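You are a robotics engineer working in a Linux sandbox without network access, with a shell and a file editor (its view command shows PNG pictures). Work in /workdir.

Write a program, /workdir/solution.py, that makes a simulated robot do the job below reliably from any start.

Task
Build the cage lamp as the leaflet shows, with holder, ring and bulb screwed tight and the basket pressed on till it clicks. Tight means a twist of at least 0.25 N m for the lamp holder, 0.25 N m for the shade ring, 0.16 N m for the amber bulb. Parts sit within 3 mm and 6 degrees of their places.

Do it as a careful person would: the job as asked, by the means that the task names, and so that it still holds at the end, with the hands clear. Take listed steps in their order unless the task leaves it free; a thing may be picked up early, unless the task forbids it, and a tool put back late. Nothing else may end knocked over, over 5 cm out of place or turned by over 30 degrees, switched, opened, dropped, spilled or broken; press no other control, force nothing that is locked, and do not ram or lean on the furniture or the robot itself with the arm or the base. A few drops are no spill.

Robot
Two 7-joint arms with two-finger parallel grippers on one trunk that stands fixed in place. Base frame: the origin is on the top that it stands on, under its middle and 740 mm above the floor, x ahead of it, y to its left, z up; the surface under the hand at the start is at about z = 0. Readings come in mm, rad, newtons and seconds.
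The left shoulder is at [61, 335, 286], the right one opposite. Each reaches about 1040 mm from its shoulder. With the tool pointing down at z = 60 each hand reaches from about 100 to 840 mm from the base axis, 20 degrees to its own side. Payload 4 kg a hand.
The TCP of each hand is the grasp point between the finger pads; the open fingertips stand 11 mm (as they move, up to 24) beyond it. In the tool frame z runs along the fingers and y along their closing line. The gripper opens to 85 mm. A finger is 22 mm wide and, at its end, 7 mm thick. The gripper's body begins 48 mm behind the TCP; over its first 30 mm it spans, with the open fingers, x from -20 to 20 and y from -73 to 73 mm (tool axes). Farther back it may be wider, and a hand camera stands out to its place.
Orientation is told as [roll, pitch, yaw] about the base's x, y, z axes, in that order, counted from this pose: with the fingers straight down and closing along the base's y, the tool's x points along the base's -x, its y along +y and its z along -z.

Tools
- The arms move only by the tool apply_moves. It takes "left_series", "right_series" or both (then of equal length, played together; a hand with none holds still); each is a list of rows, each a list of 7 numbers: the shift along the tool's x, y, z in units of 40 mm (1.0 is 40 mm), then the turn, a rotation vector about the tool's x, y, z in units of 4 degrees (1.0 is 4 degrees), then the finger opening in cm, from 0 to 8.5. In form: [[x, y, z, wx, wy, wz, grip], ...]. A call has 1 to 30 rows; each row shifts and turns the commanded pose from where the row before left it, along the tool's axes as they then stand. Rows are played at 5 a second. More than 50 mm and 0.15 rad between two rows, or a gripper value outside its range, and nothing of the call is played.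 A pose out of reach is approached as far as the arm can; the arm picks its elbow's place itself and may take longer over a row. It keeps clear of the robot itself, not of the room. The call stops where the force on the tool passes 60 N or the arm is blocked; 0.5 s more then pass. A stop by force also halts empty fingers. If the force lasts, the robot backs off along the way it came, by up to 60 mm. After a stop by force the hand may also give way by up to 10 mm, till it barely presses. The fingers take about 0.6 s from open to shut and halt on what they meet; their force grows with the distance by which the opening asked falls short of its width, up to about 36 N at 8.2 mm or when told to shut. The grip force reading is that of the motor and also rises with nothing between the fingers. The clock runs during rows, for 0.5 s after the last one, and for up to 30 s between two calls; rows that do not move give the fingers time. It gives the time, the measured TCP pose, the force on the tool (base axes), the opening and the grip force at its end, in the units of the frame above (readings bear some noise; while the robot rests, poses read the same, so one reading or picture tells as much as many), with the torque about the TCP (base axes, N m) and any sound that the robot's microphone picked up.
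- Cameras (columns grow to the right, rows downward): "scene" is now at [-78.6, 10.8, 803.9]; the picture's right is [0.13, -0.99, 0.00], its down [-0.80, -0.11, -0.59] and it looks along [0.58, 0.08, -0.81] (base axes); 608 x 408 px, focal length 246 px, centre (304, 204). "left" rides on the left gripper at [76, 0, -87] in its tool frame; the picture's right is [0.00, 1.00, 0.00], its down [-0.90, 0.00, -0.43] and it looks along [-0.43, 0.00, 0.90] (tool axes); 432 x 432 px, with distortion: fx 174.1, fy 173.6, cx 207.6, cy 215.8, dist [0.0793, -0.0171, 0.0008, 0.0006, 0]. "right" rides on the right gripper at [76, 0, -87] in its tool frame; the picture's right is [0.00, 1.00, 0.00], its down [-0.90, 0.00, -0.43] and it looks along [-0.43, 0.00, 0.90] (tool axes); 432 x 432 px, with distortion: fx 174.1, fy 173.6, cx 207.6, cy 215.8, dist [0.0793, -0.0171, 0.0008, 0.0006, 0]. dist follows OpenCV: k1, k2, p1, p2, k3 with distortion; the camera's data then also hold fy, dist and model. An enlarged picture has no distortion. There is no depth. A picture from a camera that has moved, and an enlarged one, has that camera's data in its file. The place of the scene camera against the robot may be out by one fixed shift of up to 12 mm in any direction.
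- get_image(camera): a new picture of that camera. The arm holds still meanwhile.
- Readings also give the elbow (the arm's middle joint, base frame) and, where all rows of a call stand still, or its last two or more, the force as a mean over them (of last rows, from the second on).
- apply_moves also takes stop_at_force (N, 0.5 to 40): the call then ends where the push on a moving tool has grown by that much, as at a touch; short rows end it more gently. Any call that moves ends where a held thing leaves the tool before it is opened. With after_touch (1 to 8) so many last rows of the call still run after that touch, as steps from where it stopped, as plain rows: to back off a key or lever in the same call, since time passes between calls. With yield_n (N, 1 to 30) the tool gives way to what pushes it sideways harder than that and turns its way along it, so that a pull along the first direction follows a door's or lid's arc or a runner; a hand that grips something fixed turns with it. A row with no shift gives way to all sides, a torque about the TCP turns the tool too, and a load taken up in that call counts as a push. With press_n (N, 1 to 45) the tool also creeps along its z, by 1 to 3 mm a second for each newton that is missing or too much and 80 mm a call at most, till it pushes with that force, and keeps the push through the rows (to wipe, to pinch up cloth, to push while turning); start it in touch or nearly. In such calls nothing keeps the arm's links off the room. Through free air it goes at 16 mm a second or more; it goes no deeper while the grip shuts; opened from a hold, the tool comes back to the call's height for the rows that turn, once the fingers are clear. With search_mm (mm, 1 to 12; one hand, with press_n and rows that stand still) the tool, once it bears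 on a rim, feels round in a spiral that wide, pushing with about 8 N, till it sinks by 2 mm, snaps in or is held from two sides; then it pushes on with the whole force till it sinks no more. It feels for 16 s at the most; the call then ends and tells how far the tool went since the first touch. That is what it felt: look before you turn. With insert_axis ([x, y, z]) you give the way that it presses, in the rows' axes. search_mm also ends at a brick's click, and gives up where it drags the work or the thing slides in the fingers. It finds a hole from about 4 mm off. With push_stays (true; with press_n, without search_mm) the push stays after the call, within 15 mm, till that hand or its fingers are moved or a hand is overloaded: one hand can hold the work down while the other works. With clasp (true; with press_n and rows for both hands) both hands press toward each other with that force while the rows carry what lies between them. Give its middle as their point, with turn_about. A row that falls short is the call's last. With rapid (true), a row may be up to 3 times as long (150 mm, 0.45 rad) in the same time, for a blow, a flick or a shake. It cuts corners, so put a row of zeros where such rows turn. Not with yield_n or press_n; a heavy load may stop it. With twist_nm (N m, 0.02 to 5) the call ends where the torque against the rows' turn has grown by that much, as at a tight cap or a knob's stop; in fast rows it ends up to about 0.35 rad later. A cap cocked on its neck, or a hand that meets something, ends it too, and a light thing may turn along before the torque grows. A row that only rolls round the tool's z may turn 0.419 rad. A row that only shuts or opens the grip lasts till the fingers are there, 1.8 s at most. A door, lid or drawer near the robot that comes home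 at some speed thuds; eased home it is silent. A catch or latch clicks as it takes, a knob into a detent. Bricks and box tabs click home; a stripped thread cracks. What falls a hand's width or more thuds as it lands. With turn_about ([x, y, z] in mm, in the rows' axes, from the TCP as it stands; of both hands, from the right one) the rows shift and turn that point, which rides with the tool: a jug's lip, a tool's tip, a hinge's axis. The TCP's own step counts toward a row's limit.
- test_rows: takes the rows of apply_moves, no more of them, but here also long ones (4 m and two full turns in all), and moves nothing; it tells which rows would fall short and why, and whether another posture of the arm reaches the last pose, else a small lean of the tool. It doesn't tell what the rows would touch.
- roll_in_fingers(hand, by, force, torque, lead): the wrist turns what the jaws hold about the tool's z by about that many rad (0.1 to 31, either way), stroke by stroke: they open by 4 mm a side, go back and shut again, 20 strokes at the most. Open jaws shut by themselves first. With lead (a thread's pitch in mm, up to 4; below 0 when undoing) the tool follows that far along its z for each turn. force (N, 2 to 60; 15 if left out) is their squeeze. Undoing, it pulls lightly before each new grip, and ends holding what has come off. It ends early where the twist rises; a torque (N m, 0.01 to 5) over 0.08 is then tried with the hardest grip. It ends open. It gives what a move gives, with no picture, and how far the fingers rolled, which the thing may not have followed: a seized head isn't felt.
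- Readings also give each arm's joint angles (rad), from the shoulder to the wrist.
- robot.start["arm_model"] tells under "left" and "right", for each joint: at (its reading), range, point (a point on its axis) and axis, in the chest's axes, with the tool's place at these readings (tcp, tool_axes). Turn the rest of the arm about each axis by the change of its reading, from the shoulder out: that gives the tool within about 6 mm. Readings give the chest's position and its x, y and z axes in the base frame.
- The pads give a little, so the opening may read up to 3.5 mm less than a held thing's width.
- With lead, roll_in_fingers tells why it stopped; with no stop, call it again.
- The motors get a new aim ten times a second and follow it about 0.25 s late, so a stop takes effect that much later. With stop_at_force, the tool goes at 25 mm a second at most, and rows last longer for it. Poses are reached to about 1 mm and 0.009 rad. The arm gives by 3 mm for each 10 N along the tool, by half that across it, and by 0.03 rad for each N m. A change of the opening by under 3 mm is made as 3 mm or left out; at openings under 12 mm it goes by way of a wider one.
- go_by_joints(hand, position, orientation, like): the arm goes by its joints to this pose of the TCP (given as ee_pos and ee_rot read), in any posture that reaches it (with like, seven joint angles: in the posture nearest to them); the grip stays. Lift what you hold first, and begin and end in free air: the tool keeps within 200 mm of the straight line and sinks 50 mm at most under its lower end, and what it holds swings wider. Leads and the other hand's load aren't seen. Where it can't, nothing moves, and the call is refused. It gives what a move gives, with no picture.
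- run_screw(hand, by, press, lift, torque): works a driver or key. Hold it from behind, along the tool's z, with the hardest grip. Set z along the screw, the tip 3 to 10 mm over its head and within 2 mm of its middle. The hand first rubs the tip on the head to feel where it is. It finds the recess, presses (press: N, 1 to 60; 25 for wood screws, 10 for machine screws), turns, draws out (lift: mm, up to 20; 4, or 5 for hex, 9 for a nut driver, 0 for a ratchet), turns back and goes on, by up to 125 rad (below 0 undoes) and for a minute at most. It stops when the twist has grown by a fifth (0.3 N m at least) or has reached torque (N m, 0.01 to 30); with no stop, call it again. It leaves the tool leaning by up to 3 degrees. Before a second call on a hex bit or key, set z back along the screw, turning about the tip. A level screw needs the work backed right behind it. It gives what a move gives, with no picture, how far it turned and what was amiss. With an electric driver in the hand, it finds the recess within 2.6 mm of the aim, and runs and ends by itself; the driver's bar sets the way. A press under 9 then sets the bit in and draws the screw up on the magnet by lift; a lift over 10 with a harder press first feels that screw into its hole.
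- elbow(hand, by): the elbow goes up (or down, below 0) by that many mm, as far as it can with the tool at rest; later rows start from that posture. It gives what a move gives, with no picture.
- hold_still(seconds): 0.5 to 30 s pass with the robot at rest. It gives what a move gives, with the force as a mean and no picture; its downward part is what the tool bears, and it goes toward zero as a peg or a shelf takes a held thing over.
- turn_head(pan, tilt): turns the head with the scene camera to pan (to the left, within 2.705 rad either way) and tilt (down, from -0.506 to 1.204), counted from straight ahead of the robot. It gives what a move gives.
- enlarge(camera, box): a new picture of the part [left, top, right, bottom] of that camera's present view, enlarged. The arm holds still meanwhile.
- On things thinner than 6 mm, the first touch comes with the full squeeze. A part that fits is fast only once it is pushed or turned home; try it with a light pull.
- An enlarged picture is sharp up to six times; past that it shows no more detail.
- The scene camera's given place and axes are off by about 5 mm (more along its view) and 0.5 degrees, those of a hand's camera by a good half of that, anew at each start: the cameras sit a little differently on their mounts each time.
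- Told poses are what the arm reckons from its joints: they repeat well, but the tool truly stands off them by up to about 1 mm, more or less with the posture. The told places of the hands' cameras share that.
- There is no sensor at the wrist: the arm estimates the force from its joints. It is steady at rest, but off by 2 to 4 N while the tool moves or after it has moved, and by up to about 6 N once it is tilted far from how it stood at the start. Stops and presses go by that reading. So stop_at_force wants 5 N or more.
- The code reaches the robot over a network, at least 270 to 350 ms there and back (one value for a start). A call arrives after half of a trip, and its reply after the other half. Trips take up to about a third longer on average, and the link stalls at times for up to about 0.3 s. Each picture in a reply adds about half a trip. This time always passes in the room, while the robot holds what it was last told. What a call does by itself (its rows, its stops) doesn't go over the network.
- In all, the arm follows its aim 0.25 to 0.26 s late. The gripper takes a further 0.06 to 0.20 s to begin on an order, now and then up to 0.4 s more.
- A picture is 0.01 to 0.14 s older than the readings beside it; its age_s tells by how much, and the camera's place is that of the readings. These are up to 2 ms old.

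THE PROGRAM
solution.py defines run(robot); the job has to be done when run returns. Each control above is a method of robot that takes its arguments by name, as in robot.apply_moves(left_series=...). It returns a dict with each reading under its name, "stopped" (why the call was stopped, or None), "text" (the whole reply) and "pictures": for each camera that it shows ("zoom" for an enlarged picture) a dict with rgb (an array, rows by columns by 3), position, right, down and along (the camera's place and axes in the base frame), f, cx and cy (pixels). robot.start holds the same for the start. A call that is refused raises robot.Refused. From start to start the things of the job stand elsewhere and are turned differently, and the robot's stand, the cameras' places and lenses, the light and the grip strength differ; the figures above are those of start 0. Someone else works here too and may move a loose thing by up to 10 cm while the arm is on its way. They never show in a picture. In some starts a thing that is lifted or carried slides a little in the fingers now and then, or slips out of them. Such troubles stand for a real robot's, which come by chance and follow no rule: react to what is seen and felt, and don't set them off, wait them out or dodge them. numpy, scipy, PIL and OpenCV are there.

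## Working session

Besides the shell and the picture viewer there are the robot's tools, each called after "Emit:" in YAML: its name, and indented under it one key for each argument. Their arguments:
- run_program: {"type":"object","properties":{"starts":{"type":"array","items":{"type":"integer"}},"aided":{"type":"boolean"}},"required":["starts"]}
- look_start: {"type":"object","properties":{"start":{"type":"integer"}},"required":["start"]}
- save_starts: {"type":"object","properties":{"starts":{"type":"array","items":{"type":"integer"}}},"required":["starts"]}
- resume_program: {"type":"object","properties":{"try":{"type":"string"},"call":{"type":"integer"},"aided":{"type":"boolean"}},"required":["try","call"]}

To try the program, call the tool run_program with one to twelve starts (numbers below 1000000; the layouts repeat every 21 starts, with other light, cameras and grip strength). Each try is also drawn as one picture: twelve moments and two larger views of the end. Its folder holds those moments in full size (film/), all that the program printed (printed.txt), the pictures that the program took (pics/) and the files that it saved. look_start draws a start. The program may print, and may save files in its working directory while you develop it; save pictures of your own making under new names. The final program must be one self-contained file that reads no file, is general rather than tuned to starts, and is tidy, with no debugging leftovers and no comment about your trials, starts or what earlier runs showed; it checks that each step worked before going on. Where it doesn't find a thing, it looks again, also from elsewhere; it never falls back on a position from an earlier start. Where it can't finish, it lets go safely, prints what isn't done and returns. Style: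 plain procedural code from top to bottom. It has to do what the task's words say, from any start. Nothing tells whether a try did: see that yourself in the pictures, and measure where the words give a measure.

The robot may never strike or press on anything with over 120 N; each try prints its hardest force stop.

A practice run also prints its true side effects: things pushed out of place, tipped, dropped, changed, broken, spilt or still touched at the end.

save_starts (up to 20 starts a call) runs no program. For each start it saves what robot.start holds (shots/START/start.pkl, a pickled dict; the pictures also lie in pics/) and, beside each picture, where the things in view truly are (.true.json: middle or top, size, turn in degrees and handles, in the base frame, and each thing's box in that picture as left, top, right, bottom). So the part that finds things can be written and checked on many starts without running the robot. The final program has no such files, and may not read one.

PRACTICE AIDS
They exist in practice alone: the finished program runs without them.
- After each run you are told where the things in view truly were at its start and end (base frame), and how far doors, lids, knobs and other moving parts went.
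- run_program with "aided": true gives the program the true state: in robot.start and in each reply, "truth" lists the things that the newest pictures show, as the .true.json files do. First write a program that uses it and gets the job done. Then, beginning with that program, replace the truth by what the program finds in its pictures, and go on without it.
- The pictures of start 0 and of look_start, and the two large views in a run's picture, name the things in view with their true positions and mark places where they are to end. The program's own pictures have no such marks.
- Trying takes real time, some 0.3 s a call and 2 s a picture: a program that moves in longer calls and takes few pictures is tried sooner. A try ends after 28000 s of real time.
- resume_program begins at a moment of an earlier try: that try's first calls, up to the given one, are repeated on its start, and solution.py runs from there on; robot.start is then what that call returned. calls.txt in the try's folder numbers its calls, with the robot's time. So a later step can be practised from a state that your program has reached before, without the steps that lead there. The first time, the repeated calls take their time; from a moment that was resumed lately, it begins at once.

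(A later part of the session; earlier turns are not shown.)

```bash
cd /workdir && ls && ls dev && wc -l dev/*.py && cat dev/core1.py
```

```text
dev
pics
runs
shots
solution.py
src
start0
tab.py
core1.py
e1.py
fit1.py
geo.py
kin0.py
lib0.py
mont.py
  136 dev/core1.py
   55 dev/e1.py
   81 dev/fit1.py
   57 dev/geo.py
   29 dev/kin0.py
   48 dev/lib0.py
   10 dev/mont.py
  416 total
import pickle, time
import cv2
import numpy as np
from scipy.spatial.transform import Rotation as Rot

HANDS = ("left", "right")
UP = np.array([0.0, 0.0, 1.0])
DOWN_TOOL = np.diag([-1.0, 1.0, -1.0])
CAMERA_AT = np.array([76.0, 0.0, -87.0])
W = {}

def unit(v):
    v = np.asarray(v, float)
    return v / np.maximum(np.linalg.norm(v, axis=-1, keepdims=True), 1e-9)
def turn(v):
    return Rot.from_rotvec(v).as_matrix()
def ori(roll=0,pitch=0,yaw=0): return Rot.from_euler('xyz',[roll,pitch,yaw],degrees=True).as_matrix()@DOWN_TOOL
def call(name, **args):
    reply = getattr(W["robot"], name)(**args)
    if "left_ee_pos" in reply:
        W["now"] = reply
    if 'truth' in reply: W['truth']={**W.get('truth',{}),**{t['name']:t for t in reply['truth']}}
    return reply
def tool(hand):
    now = W["now"]
    return np.array(now[hand + "_ee_pos"], float), Rot.from_euler("xyz", now[hand + "_ee_rot"]).as_matrix() @ DOWN_TOOL
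def joints(hand):
    return np.array(W["now"][hand + "_joint angles"], float)
def chain(hand, q):
    arm = W["arm"][hand]
    q = np.atleast_2d(q)
    R, t = np.tile(np.eye(3), (len(q), 1, 1)), np.tile(arm["chest"], (len(q), 1))
    points, axes = np.zeros((len(q), 7, 3)), np.zeros((len(q), 7, 3))
    for j in range(7):
        points[:, j], axes[:, j] = R @ arm["point"][j] + t, R @ arm["axis"][j]
        R = R @ turn(np.outer(q[:, j] - arm["at"][j], arm["axis"][j]))
        t = points[:, j] - R @ arm["point"][j]
    return points, axes, R @ arm["tcp"] + t, R @ arm["tool_axes"].T
def ik(hand,P,Rt,q0,iters=40):
    arm=W['arm'][hand]
    q=np.array(np.broadcast_to(q0,(len(P),7)),float)
    lo,hi=arm['range'].T
    for it in range(iters):
        pts,axs,p,R=chain(hand,q)
        e=np.hstack([(P-p)/300,Rot.from_matrix(Rt@R.transpose(0,2,1)).as_rotvec()])
        J=np.concatenate([np.cross(axs,p[:,None]-pts)/300,axs],2).transpose(0,2,1)
        Ji=J.transpose(0,2,1)@np.linalg.inv(J@J.transpose(0,2,1)+2e-3*np.eye(6))
        n=np.linalg.norm(e,axis=1,keepdims=True)
        q=np.clip(q+(Ji@(e*np.minimum(1,0.5/np.maximum(n,1e-9)))[...,None])[...,0],lo+0.05,hi-0.05)
    pts,axs,p,R=chain(hand,q)
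    return q,np.linalg.norm(P-p,axis=1)+300*Rot.from_matrix(Rt@R.transpose(0,2,1)).magnitude()
def setup(robot):
    W.update(robot=robot,now=robot.start,arm={},aim={},grip={h:85. for h in HANDS},t0=time.time())
    W['truth']={t['name']:t for t in robot.start.get('truth',[])}
    for h in HANDS:
        a={k:np.array(v,float) for k,v in robot.start['arm_model'][h].items()}
        a['axis']=unit(a['axis']); a['chest']=np.array(robot.start['chest position'],float)
        W['arm'][h]=a; W['aim'][h]=tool(h)
        W['grip'][h]=85. if robot.start[h+'_gripper_force']<3 else 0.
def gbj(h,P,R):
    P=np.array(P,float)
    s=1 if h=='left' else -1
    seeds=np.array([[0,0.6,-0.3,1.4,0,1.2,a] for a in (-2,0,2)]+[joints(h)])
    q,e=ik(h,np.tile(P,(4,1)),np.tile(R,(4,1,1)),seeds)
    k=np.argmin(e+np.abs(q-joints(h)).max(1)*0.1+(q[:,5]<0)*.5)
    if e[k]>2: print('no ik',P,e); return None
    try: r=call('go_by_joints',hand=h,position=P.tolist(),orientation=Rot.from_matrix(R@DOWN_TOOL).as_euler('xyz').tolist(),like=q[k].tolist())
    except W['robot'].Refused as x: print('refused',x); return None
    W['aim'][h]=(P,R)
    return r
def aim(h):
    p,R=tool(h); a,A=W['aim'][h]
    return (a,A) if np.linalg.norm(a-p)<1.8 and Rot.from_matrix(A@R.T).magnitude()<0.015 else (p,R)
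def line(h,P,R=None,step=40,**kw):
    p0,Ra=aim(h); P=np.array(P,float)
    if R is None:R=Ra
    rv=Rot.from_matrix(Ra.T@R).as_rotvec()
    n=max(1,int(np.ceil(max(np.linalg.norm(P-p0)/step,np.linalg.norm(rv)/0.12))))
    rows=[[*((Ra@turn(rv*i/n)).T@(P-p0)/n/40),*(np.degrees(rv/n)/4),W['grip'][h]/10] for i in range(n)]
    rows=np.array(rows).tolist()
    for i in range(0,n,30):
        r=call('apply_moves',**{h+'_series':rows[i:i+30]},**kw)
        if r['stopped']: break
    W['aim'][h]=(P,R)
    return r
def grip(h,w):
    W['grip'][h]=w
    return call('apply_moves',**{h+'_series':[[0,0,0,0,0,0,w/10]]})
BASIC=('stopped','text','t','pictures','truth','chest position','chest axes','head pan, tilt')
def say(tag,h,r):
    ex={k:v for k,v in r.items() if k not in BASIC and not k.startswith(('left_','right_')) and 'joints allow' not in k}
    print(tag,'t',r['t'],r[h+'_ee_pos'],r[h+'_ee_rot'],'F',r[h+'_wrist_force'],'M',r[h+'_moment'],'w',r[h+'_gripper_width'],r[h+'_gripper_force'],r['stopped'] or '',ex or '')
def shot(h,P,half,name=None):
    p,R=tool(h)
    C=R@np.array([[0,1,0],[-.9026,0,-.4305],[-.4305,0,.9026]]).T
    v=C.T@(np.array(P,float)-p-R@CAMERA_AT)
    c=W['robot'].start['pictures'][h] if h in W['robot'].start['pictures'] else dict(f=174.1,cx=207.6,cy=215.8)
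    x=v[:2]/v[2]; r2=x@x; u=x*(1+0.0793*r2-0.0171*r2*r2)*c['f']+[c['cx'],c['cy']]
    s=min(215,max(36,half*c['f']/v[2]*(1+r2)**.5)); u=np.clip(u,s,432-s)
    z=call('enlarge',camera=h,box=[int(u[0]-s),int(u[1]-s),int(u[0]-s)+int(2*s),int(u[1]-s)+int(2*s)])['pictures']['zoom']
    z['camera']=h; z['tool']=(p,R); z['truth']=dict(W['truth']); z['width']=W['now'][h+'_gripper_width']
    if name:
        cv2.imwrite(name+'.png',z['rgb'][:,:,::-1]); pickle.dump(z,open(name+'.pkl','wb'))
    return z
def view_pose(P,az,zen,dist,below=13):
    """camera on a sphere about P; the thing lies `below` degrees from the tool's z"""
    R=ori(0,below-zen,az)
    a=np.radians(below)
    cam=np.array(P)-R@np.array([-np.sin(a),0,np.cos(a)])*dist
    return cam-R@CAMERA_AT,R
def ext(w): return 11+np.sqrt(56.7**2-(w/2-5.5)**2)-43
def still(h,n=3,**kw):
    return call('apply_moves',**{h+'_series':[[0,0,0,0,0,0,W['grip'][h]/10]]*n},**kw)
def tru(*names):
    for n in names:
        for k,t in W['truth'].items():
            if n in k and 'board' not in k: print('   TRUE',k,t['centre'],t['yaw'],t['tilt'])
def pick_top(h,xy,tipz,w,yaw,safe=200):
    R=ori(0,0,yaw); p,_=tool(h)
    W['grip'][h]=min(85,w+20)
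    if p[2]<safe-5: line(h,[p[0],p[1],safe])
    line(h,[*xy,safe],R)
    say('down',h,line(h,[*xy,tipz+ext(w)],R))
    say('grip',h,grip(h,0))
    say('lift',h,line(h,[*xy,safe],R))
def say(tag,h,r):
    ex={k:v for k,v in r.items() if k not in BASIC and not k.startswith(('left_','right_','stopped')) and 'joints allow' not in k}
    print(tag,'t',r['t'],r[h+'_ee_pos'],r[h+'_ee_rot'],'F',r[h+'_wrist_force'],'M',r[h+'_moment'],'w',r[h+'_gripper_width'],r[h+'_gripper_force'],(r['stopped'] or '')[:90],ex or '')
def spin(h,ang,step=0.41,dz=0,**kw):
    n=int(np.ceil(abs(ang)/step)); p,R=aim(h)
    r=call('apply_moves',**{h+'_series':[[0,0,dz/n/40,0,0,float(np.degrees(ang/n)/4),W['grip'][h]/10]]*n},**kw)
    W['aim'][h]=(p+R[:,2]*dz,R@turn([0,0,ang]))
    return r
def room(h):
    q=joints(h)[6]*(1 if h=='left' else -1)
    return 3.0-q,3.0+q
```

```bash
cd /workdir && cat dev/e1.py && for s in 0 21; do echo == $s; cut -c1-220 runs/013_start$s/printed.txt | head -60; done
```

```text
import os
V=int(os.getcwd().split('start')[-1])//21
def C(n): 
    return np.array([t for k,t in W['truth'].items() if k.endswith(n)][0]['centre'],float)
def peek(h,name,z=110,half=70):
    o='left' if h=='right' else 'right'
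    shot(o,[460,22,z],half,name)
def st(*names):
    print('   TRUE',[(n,)+tuple((t['centre'],t['yaw'],t['tilt']) for k,t in W['truth'].items() if k.endswith(n)) for n in names])
def screw(h,name,w,pitch,zf,turns,B,zl):
    done=0; k=0; press=(12,20,8)[V]
    while k<20:
        k+=1
        a=room(h)[0]
        if a>1:
            free=done+a<turns*6.28
            r=spin(h,a,step=0.41 if V!=2 else 0.25,press_n=press,**({} if free and V else dict(twist_nm=0.15)))
            say('fwd%d'%k,h,r); done+=a
            if r['stopped']: break
        z=tool(h)[0][2]
        grip(h,w+11); peek(h,name+'%d'%k,zl); st(name,'base','crown')
        p,R=aim(h); B=C('base')[:2]
        R=ori(0,0,np.degrees(W['now'][h+'_ee_rot'][2])); line(h,[*B,C(name)[2]+zf],R)
        spin(h,-room(h)[1]); say('grip',h,grip(h,0))
    peek(h,name+'S',zl); st(name,'base','crown')
    if room(h)[0]<1.5:
        grip(h,w+11); spin(h,-2); grip(h,0)
    if V==1:
        say('rif',h,call('roll_in_fingers',hand=h,by=1.5,force=30,torque=0.35 if name!='bulb' else .24,lead=pitch)); print(W['now']['stopped'])
    else:
        for tw in ((0.2,0.3,0.4) if name!='bulb' else (0.15,0.22,0.3)):
            W['aim'][h]=tool(h)
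            r=spin(h,0.6,step=0.04,press_n=20,twist_nm=tw); say('tight%.2f'%tw,h,r); peek(h,name+'T',zl); st(name,'base','crown')
            say('  mean',h,call('hold_still',seconds=1))
            if room(h)[0]<.7: break
    grip(h,w+20); peek(h,name+'E',zl); st(name,'base','crown')
def run(robot):
    setup(robot); h='right'; B=np.array([459.7,22.4])
    p,R=view_pose([*B,120],-90,72,380,15)
    line('left',[450,300,300]); gbj('left',p,R)
    pick_top(h,(647.2,-128.6),26,20,0,160); off=26+ext(20)-9
    line(h,[*B,160]); line(h,[*B,94+off]); say('ins',h,line(h,[*B,37+off],stop_at_force=8)); grip(h,40); line(h,[*B,160])
    pick_top(h,(629.8,-211.8),13,52,0,160); off=13+ext(52)-9
    line(h,[*B,160]); line(h,[*B,94+off]); say('ins',h,line(h,[*B,72+off],stop_at_force=8)); grip(h,72); line(h,[*B,180])
    pick_top(h,(644.3,-328),42,40,0,190); off=42+ext(40)-9
    line(h,[*B,190]); line(h,[*B,102+off]); say('ins',h,line(h,[*B,72+off],stop_at_force=8))
    screw(h,'holder',40,1,off-29,4.2,B,110)
    p,_=tool(h); line(h,[p[0],p[1],220]); B=C('base')[:2]
    a=np.radians(84-30+180); e=np.array([np.cos(a),np.sin(a)])*87.5
    gbj(h,[461+e[0],-259+e[1],220],ori(0,0,-36))
    pick_top(h,np.array([461.2,-258.9])+e,36,3,-36,230); off=36+ext(3)-9
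    shot(h,[461,-259,230-off+20],110,'crownheld')
    line(h,[*(B+e),230]); line(h,[*(B+e),145+off]); peek(h,'crown0',140,110); st('crown','base')
    say('ins',h,line(h,[*(B+e),100+off],stop_at_force=8)); peek(h,'crown1',140,110); st('crown','base')
    grip(h,25); line(h,[*(B+e),260]); peek(h,'crown2',140,110); st('crown','base')
== 0
down t 17.1 [647.8, -128.5, 50.7] [0.0, 0.0, 0.0] F [2.0, -1.3, 0.8] M [0.3, 0.44, 0.0] w 40.5 0.0  
grip t 18.5 [647.6, -128.8, 50.9] [0.002, 0.0, 0.0] F [2.0, -1.3, 0.5] M [0.29, 0.44, 0.03] w 19.6 35.8  
lift t 19.9 [647.6, -128.2, 161.0] [0.002, 0.0, 0.002] F [2.1, -0.4, -2.3] M [0.13, 0.36, -0.02] w 19.6 35.5  
ins t 26.4 [460.0, 22.9, 83.9] [0.0, 0.0, 0.0] F [0.2, -0.2, 0.5] M [0.17, 0.16, 0.0] w 19.6 36.2 stopped in row 2 (right hand): the force on the tool changed by as much as was asked; the  
down t 32.9 [630.2, -211.7, 33.8] [0.0, 0.0, 0.002] F [2.5, 0.0, -0.1] M [0.14, 0.46, -0.06] w 72.5 0.1  
grip t 34.7 [629.8, -211.7, 34.0] [0.0, 0.0, 0.0] F [2.4, 0.1, -0.5] M [0.1, 0.45, -0.06] w 51.3 35.3  
lift t 36.3 [629.0, -212.2, 160.8] [0.002, 0.0, 0.002] F [-1.1, -2.2, -1.3] M [0.49, 0.0, -0.08] w 51.3 35.7  
ins t 41.8 [459.2, 22.8, 102.9] [0.0, 0.0, 0.002] F [1.8, -1.4, 1.0] M [0.22, 0.36, 0.03] w 51.3 35.9 stopped in row 1 (right hand): the force on the tool changed by as much as was asked; the  
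down t 50.4 [644.0, -328.6, 65.2] [0.0, 0.0, 0.0] F [-0.2, 0.7, -0.9] M [-0.01, 0.14, -0.01] w 60.0 0.2  
grip t 52.1 [644.0, -328.3, 65.4] [0.002, -0.002, 0.0] F [0.3, 0.4, -1.0] M [0.06, 0.16, -0.05] w 38.9 36.2  
lift t 53.6 [643.1, -328.2, 190.8] [0.002, 0.0, 0.002] F [-0.4, 0.2, -1.9] M [0.11, 0.03, -0.06] w 38.9 36.0  
ins t 59.2 [460.0, 22.5, 142.2] [0.003, 0.0, 0.001] F [0.6, -1.4, 0.3] M [0.32, 0.12, 0.03] w 38.9 35.3 stopped in row 1 (right hand): the force on the tool changed by as much as was asked; the  
fwd1 t 71.0 [459.9, 22.5, 141.7] [0.003, -0.002, 1.238] F [-0.6, -0.2, 8.3] M [-0.05, 0.45, -0.03] w 38.9 35.1  
   TRUE [('holder', ([460.0, 22.0, 114.0], 163.0, 0)), ('base', ([460.0, 22.0, 45.0], -64.0, 0)), ('crown', ([461.0, -259.0, 30.0], 84.0, 0))]
grip t 81.7 [459.8, 22.4, 138.7] [0.0, -0.003, 0.22] F [0.6, -1.8, 8.6] M [0.51, 0.2, -0.01] w 38.9 34.5  
fwd2 t 92.2 [459.9, 22.6, 137.9] [0.0, -0.002, 1.518] F [0.5, -2.2, 9.1] M [0.13, 0.45, 0.01] w 38.4 35.2  
   TRUE [('holder', ([460.0, 22.0, 114.0], 162.0, 0)), ('base', ([460.0, 22.0, 45.0], -64.0, 0)), ('crown', ([461.0, -259.0, 30.0], 84.0, 0))]
grip t 102.2 [460.1, 22.5, 138.8] [0.0, -0.002, 0.476] F [0.3, 0.4, 7.8] M [0.34, 0.17, 0.01] w 38.9 35.0  
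fwd3 t 110.8 [459.8, 22.7, 138.1] [0.0, 0.0, 1.573] F [-3.0, 0.5, 12.6] M [-0.03, 0.24, 0.03] w 38.9 35.1  
   TRUE [('holder', ([460.0, 22.0, 114.0], 155.0, 0)), ('base', ([460.0, 22.0, 45.0], -64.0, 0)), ('crown', ([461.0, -259.0, 30.0], 84.0, 0))]
grip t 121.0 [460.0, 22.5, 138.7] [0.0, 0.0, 0.539] F [0.8, 1.0, 9.6] M [0.16, 0.0, -0.04] w 38.9 35.2  
fwd4 t 128.0 [459.6, 22.1, 138.3] [0.0, 0.0, -1.841] F [-1.5, 0.0, -0.1] M [0.17, -0.21, -0.11] w 38.9 35.0 stopped in row 7 (right hand): the torque grew by the amount asked; the commanded pose is  
   TRUE [('holder', ([460.0, 22.0, 115.0], -48.0, 0)), ('base', ([460.0, 22.0, 45.0], -64.0, 0)), ('crown', ([461.0, -259.0, 30.0], 84.0, 0))]
tight0.20 t 134.6 [459.5, 22.3, 138.2] [0.0, 0.002, -2.436] F [-3.8, -5.7, 20.6] M [0.1, 0.34, -0.06] w 38.9 35.1  
   TRUE [('holder', ([460.0, 22.0, 114.0], -82.0, 0)), ('base', ([460.0, 22.0, 45.0], -64.0, 0)), ('crown', ([461.0, -259.0, 30.0], 84.0, 0))]
  mean t 136.8 [459.5, 22.3, 138.2] [0.0, 0.002, -2.435] F [-3.9, -5.7, 20.6] M [0.11, 0.32, -0.04] w 38.9 34.9  
tight0.30 t 141.4 [459.4, 22.6, 138.0] [0.0, 0.004, -3.039] F [-5.0, -6.3, 19.2] M [0.05, 0.38, 0.09] w 38.9 34.6  
   TRUE [('holder', ([460.0, 22.0, 114.0], -117.0, 0)), ('base', ([460.0, 22.0, 45.0], -64.0, 0)), ('crown', ([461.0, -259.0, 30.0], 84.0, 0))]
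  mean t 143.6 [459.4, 22.6, 138.0] [0.0, 0.004, -3.039] F [-4.9, -6.2, 19.1] M [0.08, 0.36, 0.08] w 38.9 35.1  
tight0.40 t 147.4 [459.5, 22.9, 137.9] [0.0, 0.004, 2.65] F [-4.3, -4.5, 19.4] M [0.06, 0.39, -0.09] w 38.9 35.5  
   TRUE [('holder', ([460.0, 22.0, 114.0], -151.0, 0)), ('base', ([460.0, 22.0, 45.0], -64.0, 0)), ('crown', ([461.0, -259.0, 30.0], 84.0, 0))]
  mean t 149.6 [459.5, 22.9, 137.9] [0.0, 0.003, 2.646] F [-4.1, -4.4, 18.7] M [0.01, 0.42, -0.11] w 38.9 35.1  
   TRUE [('holder', ([460.0, 22.0, 114.0], -151.0, 0)), ('base', ([460.0, 22.0, 45.0], -64.0, 0)), ('crown', ([461.0, -259.0, 30.0], 84.0, 0))]
down t 163.5 [408.9, -330.6, 60.4] [-0.002, 0.002, -0.629] F [0.0, -2.8, -1.0] M [0.51, 0.11, 0.13] w 22.8 0.1  
grip t 164.9 [408.9, -330.4, 60.6] [0.0, 0.0, -0.629] F [-0.1, -3.0, -1.0] M [0.5, 0.11, 0.13] w 3.7 31.9  
lift t 166.7 [409.9, -329.4, 230.3] [-0.003, 0.002, -0.629] F [1.7, -0.2, -3.3] M [-0.02, 0.37, -0.08] w 3.7 32.0  
   TRUE [('crown', ([459.0, -54.0, 197.0], 84.0, 1)), ('base', ([460.0, 22.0, 45.0], -64.0, 0))]
ins t 171.8 [407.6, -122.5, 222.7] [0.005, 0.0, -0.618] F [-0.3, -1.5, -1.7] M [0.24, -0.02, 0.12] w 3.7 32.4  {'right hand out of reach, approached as far as the arm can': 'row 1 (row 1: joint 6, 7 at its end (1 is at t
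   TRUE [('crown', ([458.0, -52.0, 192.0], 85.0, 0)), ('base', ([460.0, 22.0, 45.0], -64.0, 0))]
   TRUE [('crown', ([467.0, -53.0, 65.0], 78.0, 49)), ('base', ([460.0, 22.0, 45.0], -64.0, 0))]
== 21
down t 18.3 [647.4, -128.5, 50.8] [0.003, 0.0, -0.002] F [-0.7, 0.6, 0.7] M [-0.12, -0.07, 0.34] w 40.3 0.0  
grip t 19.8 [647.1, -128.6, 50.5] [0.003, 0.0, -0.002] F [-1.5, 0.9, 0.8] M [-0.08, -0.18, 0.29] w 19.6 29.4  
lift t 21.3 [647.0, -127.6, 160.6] [0.005, -0.001, 0.0] F [-0.9, 1.0, -0.7] M [-0.01, -0.2, 0.04] w 0.0 19.7 stopped in row 3 (right hand): the held thing left the tool; the commanded pose is now the 
ins t 26.7 [459.9, 22.1, 113.9] [0.002, 0.0, 0.0] F [-1.7, -0.2, 2.4] M [0.18, -0.21, 0.15] w 0.0 19.2 stopped in row 2 (right hand): the force on the tool changed by as much as was asked; the  
down t 33.5 [630.7, -211.6, 34.0] [0.004, 0.0, 0.0] F [-0.7, 1.7, 1.4] M [-0.05, -0.16, 0.04] w 72.2 0.0  
grip t 35.5 [630.3, -211.8, 34.0] [0.004, 0.0, -0.002] F [-1.5, 1.7, -0.1] M [-0.02, -0.28, 0.03] w 51.1 29.0  
lift t 37.1 [630.0, -212.1, 159.9] [0.005, 0.0, 0.0] F [0.0, 0.6, -0.4] M [0.04, -0.02, 0.08] w 51.1 28.8  
ins t 42.5 [459.7, 22.1, 96.9] [0.004, 0.0, -0.002] F [-0.7, 0.6, 0.4] M [-0.05, -0.1, 0.25] w 51.1 28.9  
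down t 53.0 [645.2, -328.1, 64.7] [0.004, -0.002, -0.002] F [-1.2, 0.4, -0.1] M [0.19, -0.37, 0.08] w 59.9 0.0  
grip t 54.7 [645.1, -327.8, 64.7] [0.005, -0.002, 0.0] F [-1.9, 0.8, 0.5] M [0.16, -0.5, 0.04] w 38.9 28.7  
lift t 56.3 [644.2, -328.3, 189.1] [0.005, 0.0, 0.0] F [-0.9, 0.5, -2.0] M [0.06, 0.0, 0.15] w 38.9 29.1  
ins t 62.1 [460.3, 22.7, 141.5] [0.0, -0.002, 0.0] F [-1.6, 1.3, 2.1] M [0.08, -0.14, 0.14] w 38.9 29.0 stopped in row 1 (right hand): the force on the tool changed by as much as was asked; the  
fwd1 t 70.4 [459.4, 24.0, 140.5] [-0.002, -0.01, 1.305] F [-7.2, -0.7, 18.6] M [0.18, -0.38, 0.21] w 38.9 28.5  
   TRUE [('holder', ([460.0, 22.0, 114.0], 168.0, 0)), ('base', ([460.0, 22.0, 45.0], -64.0, 0)), ('crown', ([461.0, -259.0, 30.0], 84.0, 0))]
grip t 80.8 [460.2, 22.5, 138.9] [0.0, 0.0, 0.272] F [-3.3, 3.0, 14.3] M [-0.18, -0.09, -0.12] w 38.9 27.5  
fwd2 t 89.0 [459.2, 23.1, 138.0] [0.002, -0.002, 1.553] F [-6.2, -0.2, 18.8] M [0.06, -0.06, 0.06] w 38.9 28.0  
   TRUE [('holder', ([460.0, 22.0, 114.0], -179.0, 0)), ('base', ([460.0, 22.0, 45.0], -64.0, 0)), ('crown', ([461.0, -259.0, 30.0], 84.0, 0))]
grip t 100.5 [461.6, 20.4, 137.4] [0.007, -0.007, 0.522] F [-0.9, 0.2, 14.2] M [0.35, -0.04, 0.05] w 47.7 28.4  
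fwd3 t 109.1 [459.1, 24.4, 137.9] [0.0, -0.004, 1.651] F [-5.1, 2.3, 20.0] M [0.36, -0.02, 0.06] w 38.9 28.0  
   TRUE [('holder', ([460.0, 22.0, 114.0], -177.0, 0)), ('base', ([460.0, 22.0, 45.0], -64.0, 0)), ('crown', ([461.0, -259.0, 30.0], 84.0, 0))]
grip t 119.6 [462.8, 18.3, 135.7] [-0.003, -0.005, 0.651] F [-0.6, -0.1, 9.0] M [0.6, -0.2, -0.04] w 51.4 28.5  
fwd4 t 128.4 [463.6, 15.7, 135.2] [0.007, 0.014, 1.614] F [-3.5, -3.7, 20.9] M [-0.23, 0.42, 0.26] w 51.4 27.6  
   TRUE [('holder', ([466.0, 15.0, 115.0], -175.0, 0)), ('base', ([466.0, 15.0, 45.0], -57.0, 0)), ('crown', ([461.0, -259.0, 30.0], 84.0, 0))]
grip t 135.8 [460.9, 23.2, 138.9] [-0.007, -0.005, 2.066] F [0.4, 2.1, 3.2] M [-0.09, -0.13, 0.01] w 38.9 28.5  
fwd5 t 138.3 [470.0, 22.8, 139.0] [-0.006, -0.026, 0.948] F [9.9, -1.4, 17.0] M [-0.16, -0.22, 0.15] w 38.9 28.7  
   TRUE [('holder', ([466.0, 15.0, 115.0], 123.0, 0)), ('base', ([466.0, 15.0, 45.0], -57.0, 0)), ('crown', ([461.0, -259.0, 30.0], 84.0, 0))]
grip t 149.1 [457.0, 12.6, 129.1] [-0.007, 0.017, 0.475] F [0.5, -3.5, 4.7] M [0.04, -0.31, -0.11] w 51.4 24.7  
fwd6 t 150.6 [456.0, 15.0, 128.3] [-0.016, 0.016, 0.183] F [-1.0, 1.3, 1.2] M [0.08, -0.17, 0.04] w 51.1 24.4 stopped in row 2 (right hand): the torque grew by the amount asked; the commanded pose is  
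   TRUE [('holder', ([458.0, 13.0, 110.0], 80.0, 17)), ('base', ([463.0, 19.0, 45.0], -56.0, 0)), ('crown', ([461.0, -259.0, 30.0], 84.0, 0))]
rif t 158.5 [457.2, 25.0, 128.9] [-0.012, -0.009, -1.316] F [-2.3, 0.3, 0.9] M [0.16, -0.44, 0.01] w 64.4 0.0  {'fingers rolled': 1.501, 'strokes': 2}
None
   TRUE [('holder', ([457.0, 23.0, 111.0], -5.0, 16)), ('base', ([463.0, 18.0, 45.0], -56.0, 0)), ('crown', ([461.0, -259.0, 30.0], 84.0, 0))]
down t 170.4 [409.6, -329.4, 60.7] [0.0, -0.002, -0.63] F [-1.7, -1.6, 1.9] M [0.5, -0.37, 0.01] w 23.3 0.1  
grip t 171.6 [409.4, -329.7, 60.9] [0.0, -0.003, -0.629] F [-2.3, -1.4, 1.7] M [0.45, -0.45, 0.04] w 3.7 25.1  
lift t 173.4 [409.1, -330.3, 230.3] [-0.002, -0.002, -0.63] F [-3.0, -0.5, -1.5] M [0.25, -0.38, -0.02] w 3.7 25.0  
   TRUE [('crown', ([464.0, 17.0, 165.0], 84.0, 1)), ('base', ([463.0, 18.0, 45.0], -56.0, 0))]
ins t 179.4 [411.5, -52.7, 188.8] [0.009, 0.002, -0.627] F [-0.4, -0.5, 2.4] M [0.1, 0.02, 0.09] w 3.7 25.0 stopped in row 1 (right hand): the force on the tool changed by as much as was asked; the  
   TRUE [('crown', ([463.0, 18.0, 160.0], 84.0, 2)), ('base', ([463.0, 18.0, 45.0], -56.0, 0))]
   TRUE [('crown', ([392.0, -65.0, 42.0], -60.0, 24)), ('base', ([463.0, 18.0, 45.0], -56.0, 0))]
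```

```bash
cd /workdir && ls -la src pics | head -30; cat dev/fit1.py; cat tab.py; tail -32 runs/013_start42/printed.txt | cut -c1-200; tail -3 runs/013_start42/calls.txt | cut -c1-200
```

```text
pics:
total 8
drwxr-xr-x 2 agent agent 4096 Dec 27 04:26 .
drwxr-xr-x 8 agent agent 4096 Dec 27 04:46 ..

src:
total 8
drwxr-xr-x 2 agent agent 4096 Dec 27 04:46 .
drwxr-xr-x 8 agent agent 4096 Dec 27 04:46 ..
import pickle,glob,cv2,numpy as np
from scipy.spatial.transform import Rotation as Rot
from scipy.optimize import least_squares
def unit(v):
    v = np.asarray(v, float)
    return v / np.maximum(np.linalg.norm(v, axis=-1, keepdims=True), 1e-9)
def turn(v): return Rot.from_rotvec(v).as_matrix()
def cam(pic,fix=np.zeros(6)):
    C=np.array([pic['right'],pic['down'],pic['along']],float).T
    C=Rot.from_matrix(C).as_matrix()
    return np.array(pic['position'],float)+C@fix[:3], C@turn(fix[3:])
def project(pic,P,fix=np.zeros(6)):
    e,C=cam(pic,fix); v=(np.asarray(P,float)-e)@C
    return v[...,:2]/v[...,2:]*pic['f']+[pic['cx']-.5,pic['cy']-.5]
def ray(pic,uv,fix=np.zeros(6)):
    e,C=cam(pic,fix); uv=np.asarray(uv,float)
    d=np.concatenate([(uv-[pic['cx']-.5,pic['cy']-.5])/pic['f'],np.ones(uv.shape[:-1]+(1,))],-1)@C.T
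    return e,d
def hit(pic,uv,n,c,fix=np.zeros(6)):
    e,d=ray(pic,uv,fix); n=np.array(n,float)
    return e+d*((c-e@n)/(d@n))[...,None]
def make_shape(loops,lines=()):
    loops=[np.array(l,float) for l in loops]
    R=max(l[:,0].max() for l in loops)+2; H=max(l[:,1].max() for l in loops)+2
    g=np.zeros((int((H+2)*4),int(R*4)),np.uint8)
    for l in loops:
        m=l.copy(); m[m[:,0]==0,0]=-2
        cv2.fillPoly(g,[np.round((m+[0,2])*4*16).astype(np.int32)],1,shift=4)
    g=cv2.erode(g,np.ones((3,3),np.uint8))
    return dict(loops=loops,solid=g>0,lines=lines)
def outline(shape,eye,step):
    rho,phi0=np.hypot(*eye[:2])+1e-6,np.arctan2(eye[1],eye[0])
    P,T,ID=[],[],[]
    for li,l in enumerate(shape['loops']):
        d=np.roll(l,-1,0)-l; n=unit(np.c_[d[:,1],-d[:,0]])
        for i,(r,z) in enumerate(l):
            if r>0:
                m=max(12,int(2*np.pi*r/step)); a=np.arange(m)*2*np.pi/m
                f=[n[k,0]*(rho*np.cos(a-phi0)-r)+n[k,1]*(eye[2]-z) for k in (i-1,i)]
                sharp=n[i-1]@n[i]<0.8 or n[i-1]@n[i]>0.9999
                a=a[(f[0]*f[1]<0)|(sharp&(f[0]>0))]
                P.append(np.c_[r*np.cos(a),r*np.sin(a),a*0+z]);T.append(np.c_[-np.sin(a),np.cos(a),a*0]); ID.append(np.c_[a*0+li,a*0+i,a*0,a])
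            if abs(n[i,0])>0.05 and r+d[i,0]/2>0:
                c=(r-n[i,1]*(eye[2]-z)/n[i,0])/rho
                m=int(np.linalg.norm(d[i])/step+0.5)
                if abs(c)<1 and m and n[i,0]>0:
                    t=(np.arange(m)+.5)/m; s=l[i]+t[:,None]*d[i]
                    for a in (phi0+np.arccos(c),phi0-np.arccos(c)):
                        P.append(np.c_[s[:,0]*np.cos(a),s[:,0]*np.sin(a),s[:,1]]);T.append(np.tile(unit([d[i,0]*np.cos(a),d[i,0]*np.sin(a),d[i,1]]),(m,1))); ID.append(np.c_[t*0+li,t*0+i,t,t*0+a])
    P,T,ID=np.vstack(P),np.vstack(T),np.vstack(ID)
    g=shape['solid']; ts=np.r_[np.arange(.6,12,.6),np.arange(12,190,1.2)]
    Q=P[:,None]+unit(eye-P)[:,None]*ts[:,None]
    ri=np.clip((np.hypot(Q[...,0],Q[...,1])*4+.5).astype(int),0,g.shape[1]-1); zi=np.clip(((Q[...,2]+2)*4+.5).astype(int),0,g.shape[0]-1)
    ok=~g[zi,ri].any(1)
    return P[ok],T[ok],ID[ok]
def features(pic):
    if 'feat' not in pic:
        pic['feat']=cv2.GaussianBlur(pic['rgb'].astype(np.float32)/110,(0,0),0.9)
    return pic['feat']
def edge_search(pic,uv,nrm,L):
    s=np.arange(-L-2,L+3,dtype=np.float32); F=features(pic); tan=nrm[:,::-1]*[1,-1]
    v=0
    for k in (-1.5,0,1.5):
        xy=(uv[:,None]+nrm[:,None]*s[:,None]+k*tan[:,None]).astype(np.float32)
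        v=v+cv2.remap(F,xy[...,0],xy[...,1],cv2.INTER_LINEAR,borderMode=cv2.BORDER_REPLICATE)/3
    g=np.linalg.norm(v[:,2:]-v[:,:-2],axis=2)/2
    peak=(g[:,1:-1]>=g[:,:-2])&(g[:,1:-1]>g[:,2:])
    sc=peak*g[:,1:-1]/(g[:,1:-1]+.04)*np.exp(-.5*(s[2:-2]/(L*.6))**2)
    k=sc.argmax(1); i=np.arange(len(k)); a,b,c=g[i,k],g[i,k+1],g[i,k+2]
    off=s[k+2]+np.clip(.5*(a-c)/np.minimum(a-2*b+c,-1e-6),-.5,.5)
    return off,b*peak[i,k]
def draw(pic,uv,scale=2,col=(0,255,0),im=None):
    if im is None: im=cv2.resize(pic['rgb'][:,:,::-1],None,fx=scale,fy=scale,interpolation=cv2.INTER_CUBIC)
    for u in uv:
        if np.abs(u).max()<2000: cv2.circle(im,tuple(np.round(((u+.5)*scale-.5)*16).astype(int)),16,col,-1,cv2.LINE_AA,4)
    return im
def tile(ims,cols,out='/tmp/m.png'):
    ims=list(ims); h=max(i.shape[0] for i in ims); w=max(i.shape[1] for i in ims)
    M=np.zeros(((len(ims)+cols-1)//cols*h,cols*w,3),np.uint8)
    for k,i in enumerate(ims): M[k//cols*h:k//cols*h+i.shape[0],k%cols*w:k%cols*w+i.shape[1]]=i
    cv2.imwrite(out,M)
import json,glob
names=None
D={}
for s in list(range(23))+[42]:
    d={}
    for c in ['scene','left','right']:
        for t in json.load(open(f'shots/{s}/pics/000_{c}.true.json'))['things']:
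            d[t['name']]=t
    D[s]=d
alln=sorted({n for d in D.values() for n in d})
for n in alln:
    print(n)
    for s,d in D.items():
        if n in d:
            t=d[n]; print('  ',s,t['centre'],t['size'],t['yaw'],t['tilt'],t['foot_top_z'],{k:v for k,v in t.items() if k not in('name','centre','size','yaw','tilt','foot_top_z','box')})
grip t 82.1 [459.8, 22.6, 138.8] [-0.002, 0.002, 0.394] F [-2.0, -1.5, 6.9] M [-0.2, -0.15, -0.08] w 38.7 35.8  
fwd2 t 90.5 [459.7, 22.4, 138.1] [-0.002, -0.002, 1.627] F [1.4, -0.6, 7.9] M [-0.18, 0.29, -0.08] w 38.7 35.4  
   TRUE [('holder', ([460.0, 23.0, 114.0], 122.0, 0)), ('base', ([460.0, 23.0, 45.0], -64.0, 0)), ('crown', ([461.0, -259.0, 30.0], 84.0, 0))]
grip t 100.8 [460.3, 23.2, 138.6] [0.0, 0.0, 0.642] F [0.9, 0.7, 5.0] M [-0.28, 0.12, -0.03] w 38.7 35.8  
fwd3 t 109.5 [459.9, 23.4, 137.8] [0.0, -0.002, 1.66] F [-1.2, 0.2, 6.1] M [-0.09, 0.1, 0.1] w 38.7 36.1  
   TRUE [('holder', ([460.0, 23.0, 114.0], -13.0, 0)), ('base', ([460.0, 23.0, 45.0], -64.0, 0)), ('crown', ([461.0, -259.0, 30.0], 84.0, 0))]
grip t 120.3 [459.4, 22.8, 137.9] [0.005, -0.003, 0.688] F [-0.5, -1.5, 1.3] M [0.2, -0.11, 0.09] w 38.5 36.0  
fwd4 t 129.0 [459.8, 22.9, 137.0] [-0.002, -0.002, 1.634] F [-1.8, -2.6, 7.4] M [0.28, 0.17, -0.03] w 38.5 35.6  
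   TRUE [('holder', ([460.0, 23.0, 113.0], 41.0, 0)), ('base', ([460.0, 23.0, 45.0], -64.0, 0)), ('crown', ([461.0, -259.0, 30.0], 84.0, 0))]
grip t 139.9 [460.2, 23.8, 137.0] [0.002, 0.0, 0.609] F [0.0, 0.6, 2.2] M [0.19, 0.33, -0.09] w 38.7 35.2  
fwd5 t 148.7 [460.0, 25.1, 136.0] [0.0, -0.009, 1.613] F [-2.3, 3.0, 7.3] M [-0.11, 0.45, 0.2] w 38.5 35.8  
   TRUE [('holder', ([460.0, 25.0, 112.0], 100.0, 0)), ('base', ([460.0, 25.0, 45.0], -65.0, 0)), ('crown', ([461.0, -259.0, 30.0], 84.0, 0))]
grip t 159.0 [460.3, 24.7, 136.6] [0.004, -0.006, 0.606] F [-1.1, 0.8, 9.1] M [-0.37, 0.05, -0.06] w 38.7 35.6  
fwd6 t 161.7 [460.3, 24.2, 136.4] [0.002, 0.0, -0.232] F [-0.9, -0.8, 0.5] M [0.63, -0.2, 0.09] w 38.7 35.9 stopped in row 4 (right hand): the torque grew by the amount asked; the commanded pose is  
   TRUE [('holder', ([460.0, 25.0, 112.0], -86.0, 0)), ('base', ([460.0, 25.0, 45.0], -65.0, 0)), ('crown', ([461.0, -259.0, 30.0], 84.0, 0))]
tight0.20 t 166.0 [460.0, 24.0, 136.4] [0.0, -0.002, -0.836] F [-3.9, -6.0, 20.6] M [-0.27, 0.5, 0.0] w 38.7 35.7  
   TRUE [('holder', ([460.0, 24.0, 112.0], -120.0, 0)), ('base', ([460.0, 24.0, 45.0], -65.0, 0)), ('crown', ([461.0, -259.0, 30.0], 84.0, 0))]
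  mean t 168.2 [460.1, 24.0, 136.4] [0.0, -0.004, -0.836] F [-5.6, -6.3, 18.7] M [0.16, -0.12, 0.08] w 38.7 35.6  
tight0.30 t 173.7 [459.8, 23.9, 136.3] [0.0, -0.002, -1.433] F [-7.1, -7.6, 18.2] M [0.17, -0.03, 0.04] w 38.7 35.9  
   TRUE [('holder', ([460.0, 24.0, 112.0], -155.0, 0)), ('base', ([460.0, 24.0, 45.0], -65.0, 0)), ('crown', ([461.0, -259.0, 30.0], 84.0, 0))]
  mean t 176.0 [459.8, 24.0, 136.3] [0.0, -0.002, -1.433] F [-6.0, -6.7, 17.2] M [0.13, 0.31, -0.03] w 38.7 35.4  
tight0.40 t 179.8 [459.5, 24.1, 136.2] [0.0, 0.0, -2.033] F [-5.2, -5.4, 17.5] M [-0.5, 0.15, 0.18] w 38.7 35.5  
   TRUE [('holder', ([460.0, 25.0, 112.0], 171.0, 0)), ('base', ([460.0, 25.0, 45.0], -65.0, 0)), ('crown', ([461.0, -259.0, 30.0], 84.0, 0))]
  mean t 182.0 [459.5, 24.1, 136.2] [0.0, 0.0, -2.033] F [-8.4, -5.3, 20.9] M [-0.26, 0.08, 0.24] w 38.7 35.3  
   TRUE [('holder', ([460.0, 25.0, 112.0], 171.0, 0)), ('base', ([460.0, 25.0, 45.0], -65.0, 0)), ('crown', ([461.0, -259.0, 30.0], 84.0, 0))]
down t 197.2 [409.2, -329.7, 60.0] [0.002, 0.003, -0.632] F [-0.6, -1.2, 0.0] M [0.04, -0.01, 0.06] w 22.9 0.1  
grip t 198.5 [409.2, -329.8, 60.2] [0.002, 0.002, -0.632] F [-0.8, -1.1, 0.0] M [0.04, -0.01, 0.1] w 3.6 32.1  
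lift t 200.5 [409.4, -329.5, 229.6] [0.0, 0.002, -0.632] F [0.4, -1.1, -1.7] M [0.19, 0.36, -0.07] w 3.6 31.9  
   TRUE [('crown', ([460.0, 24.0, 166.0], 84.0, 1)), ('base', ([460.0, 25.0, 45.0], -65.0, 0))]
ins t 207.5 [408.1, -45.1, 163.4] [0.009, 0.0, -0.63] F [-1.2, 0.4, -0.2] M [0.03, 0.04, 0.04] w 3.6 31.7 stopped in row 2 (right hand): the force on the tool changed by as much as was asked; the  
   TRUE [('crown', ([460.0, 26.0, 135.0], 84.0, 1)), ('base', ([460.0, 25.0, 45.0], -65.0, 0))]
   TRUE [('crown', ([460.0, 25.0, 134.0], 84.0, 0)), ('base', ([460.0, 25.0, 45.0], -65.0, 0))]
85 209.6 s apply_moves
86 211.0 s apply_moves
87 211.3 s enlarge
```

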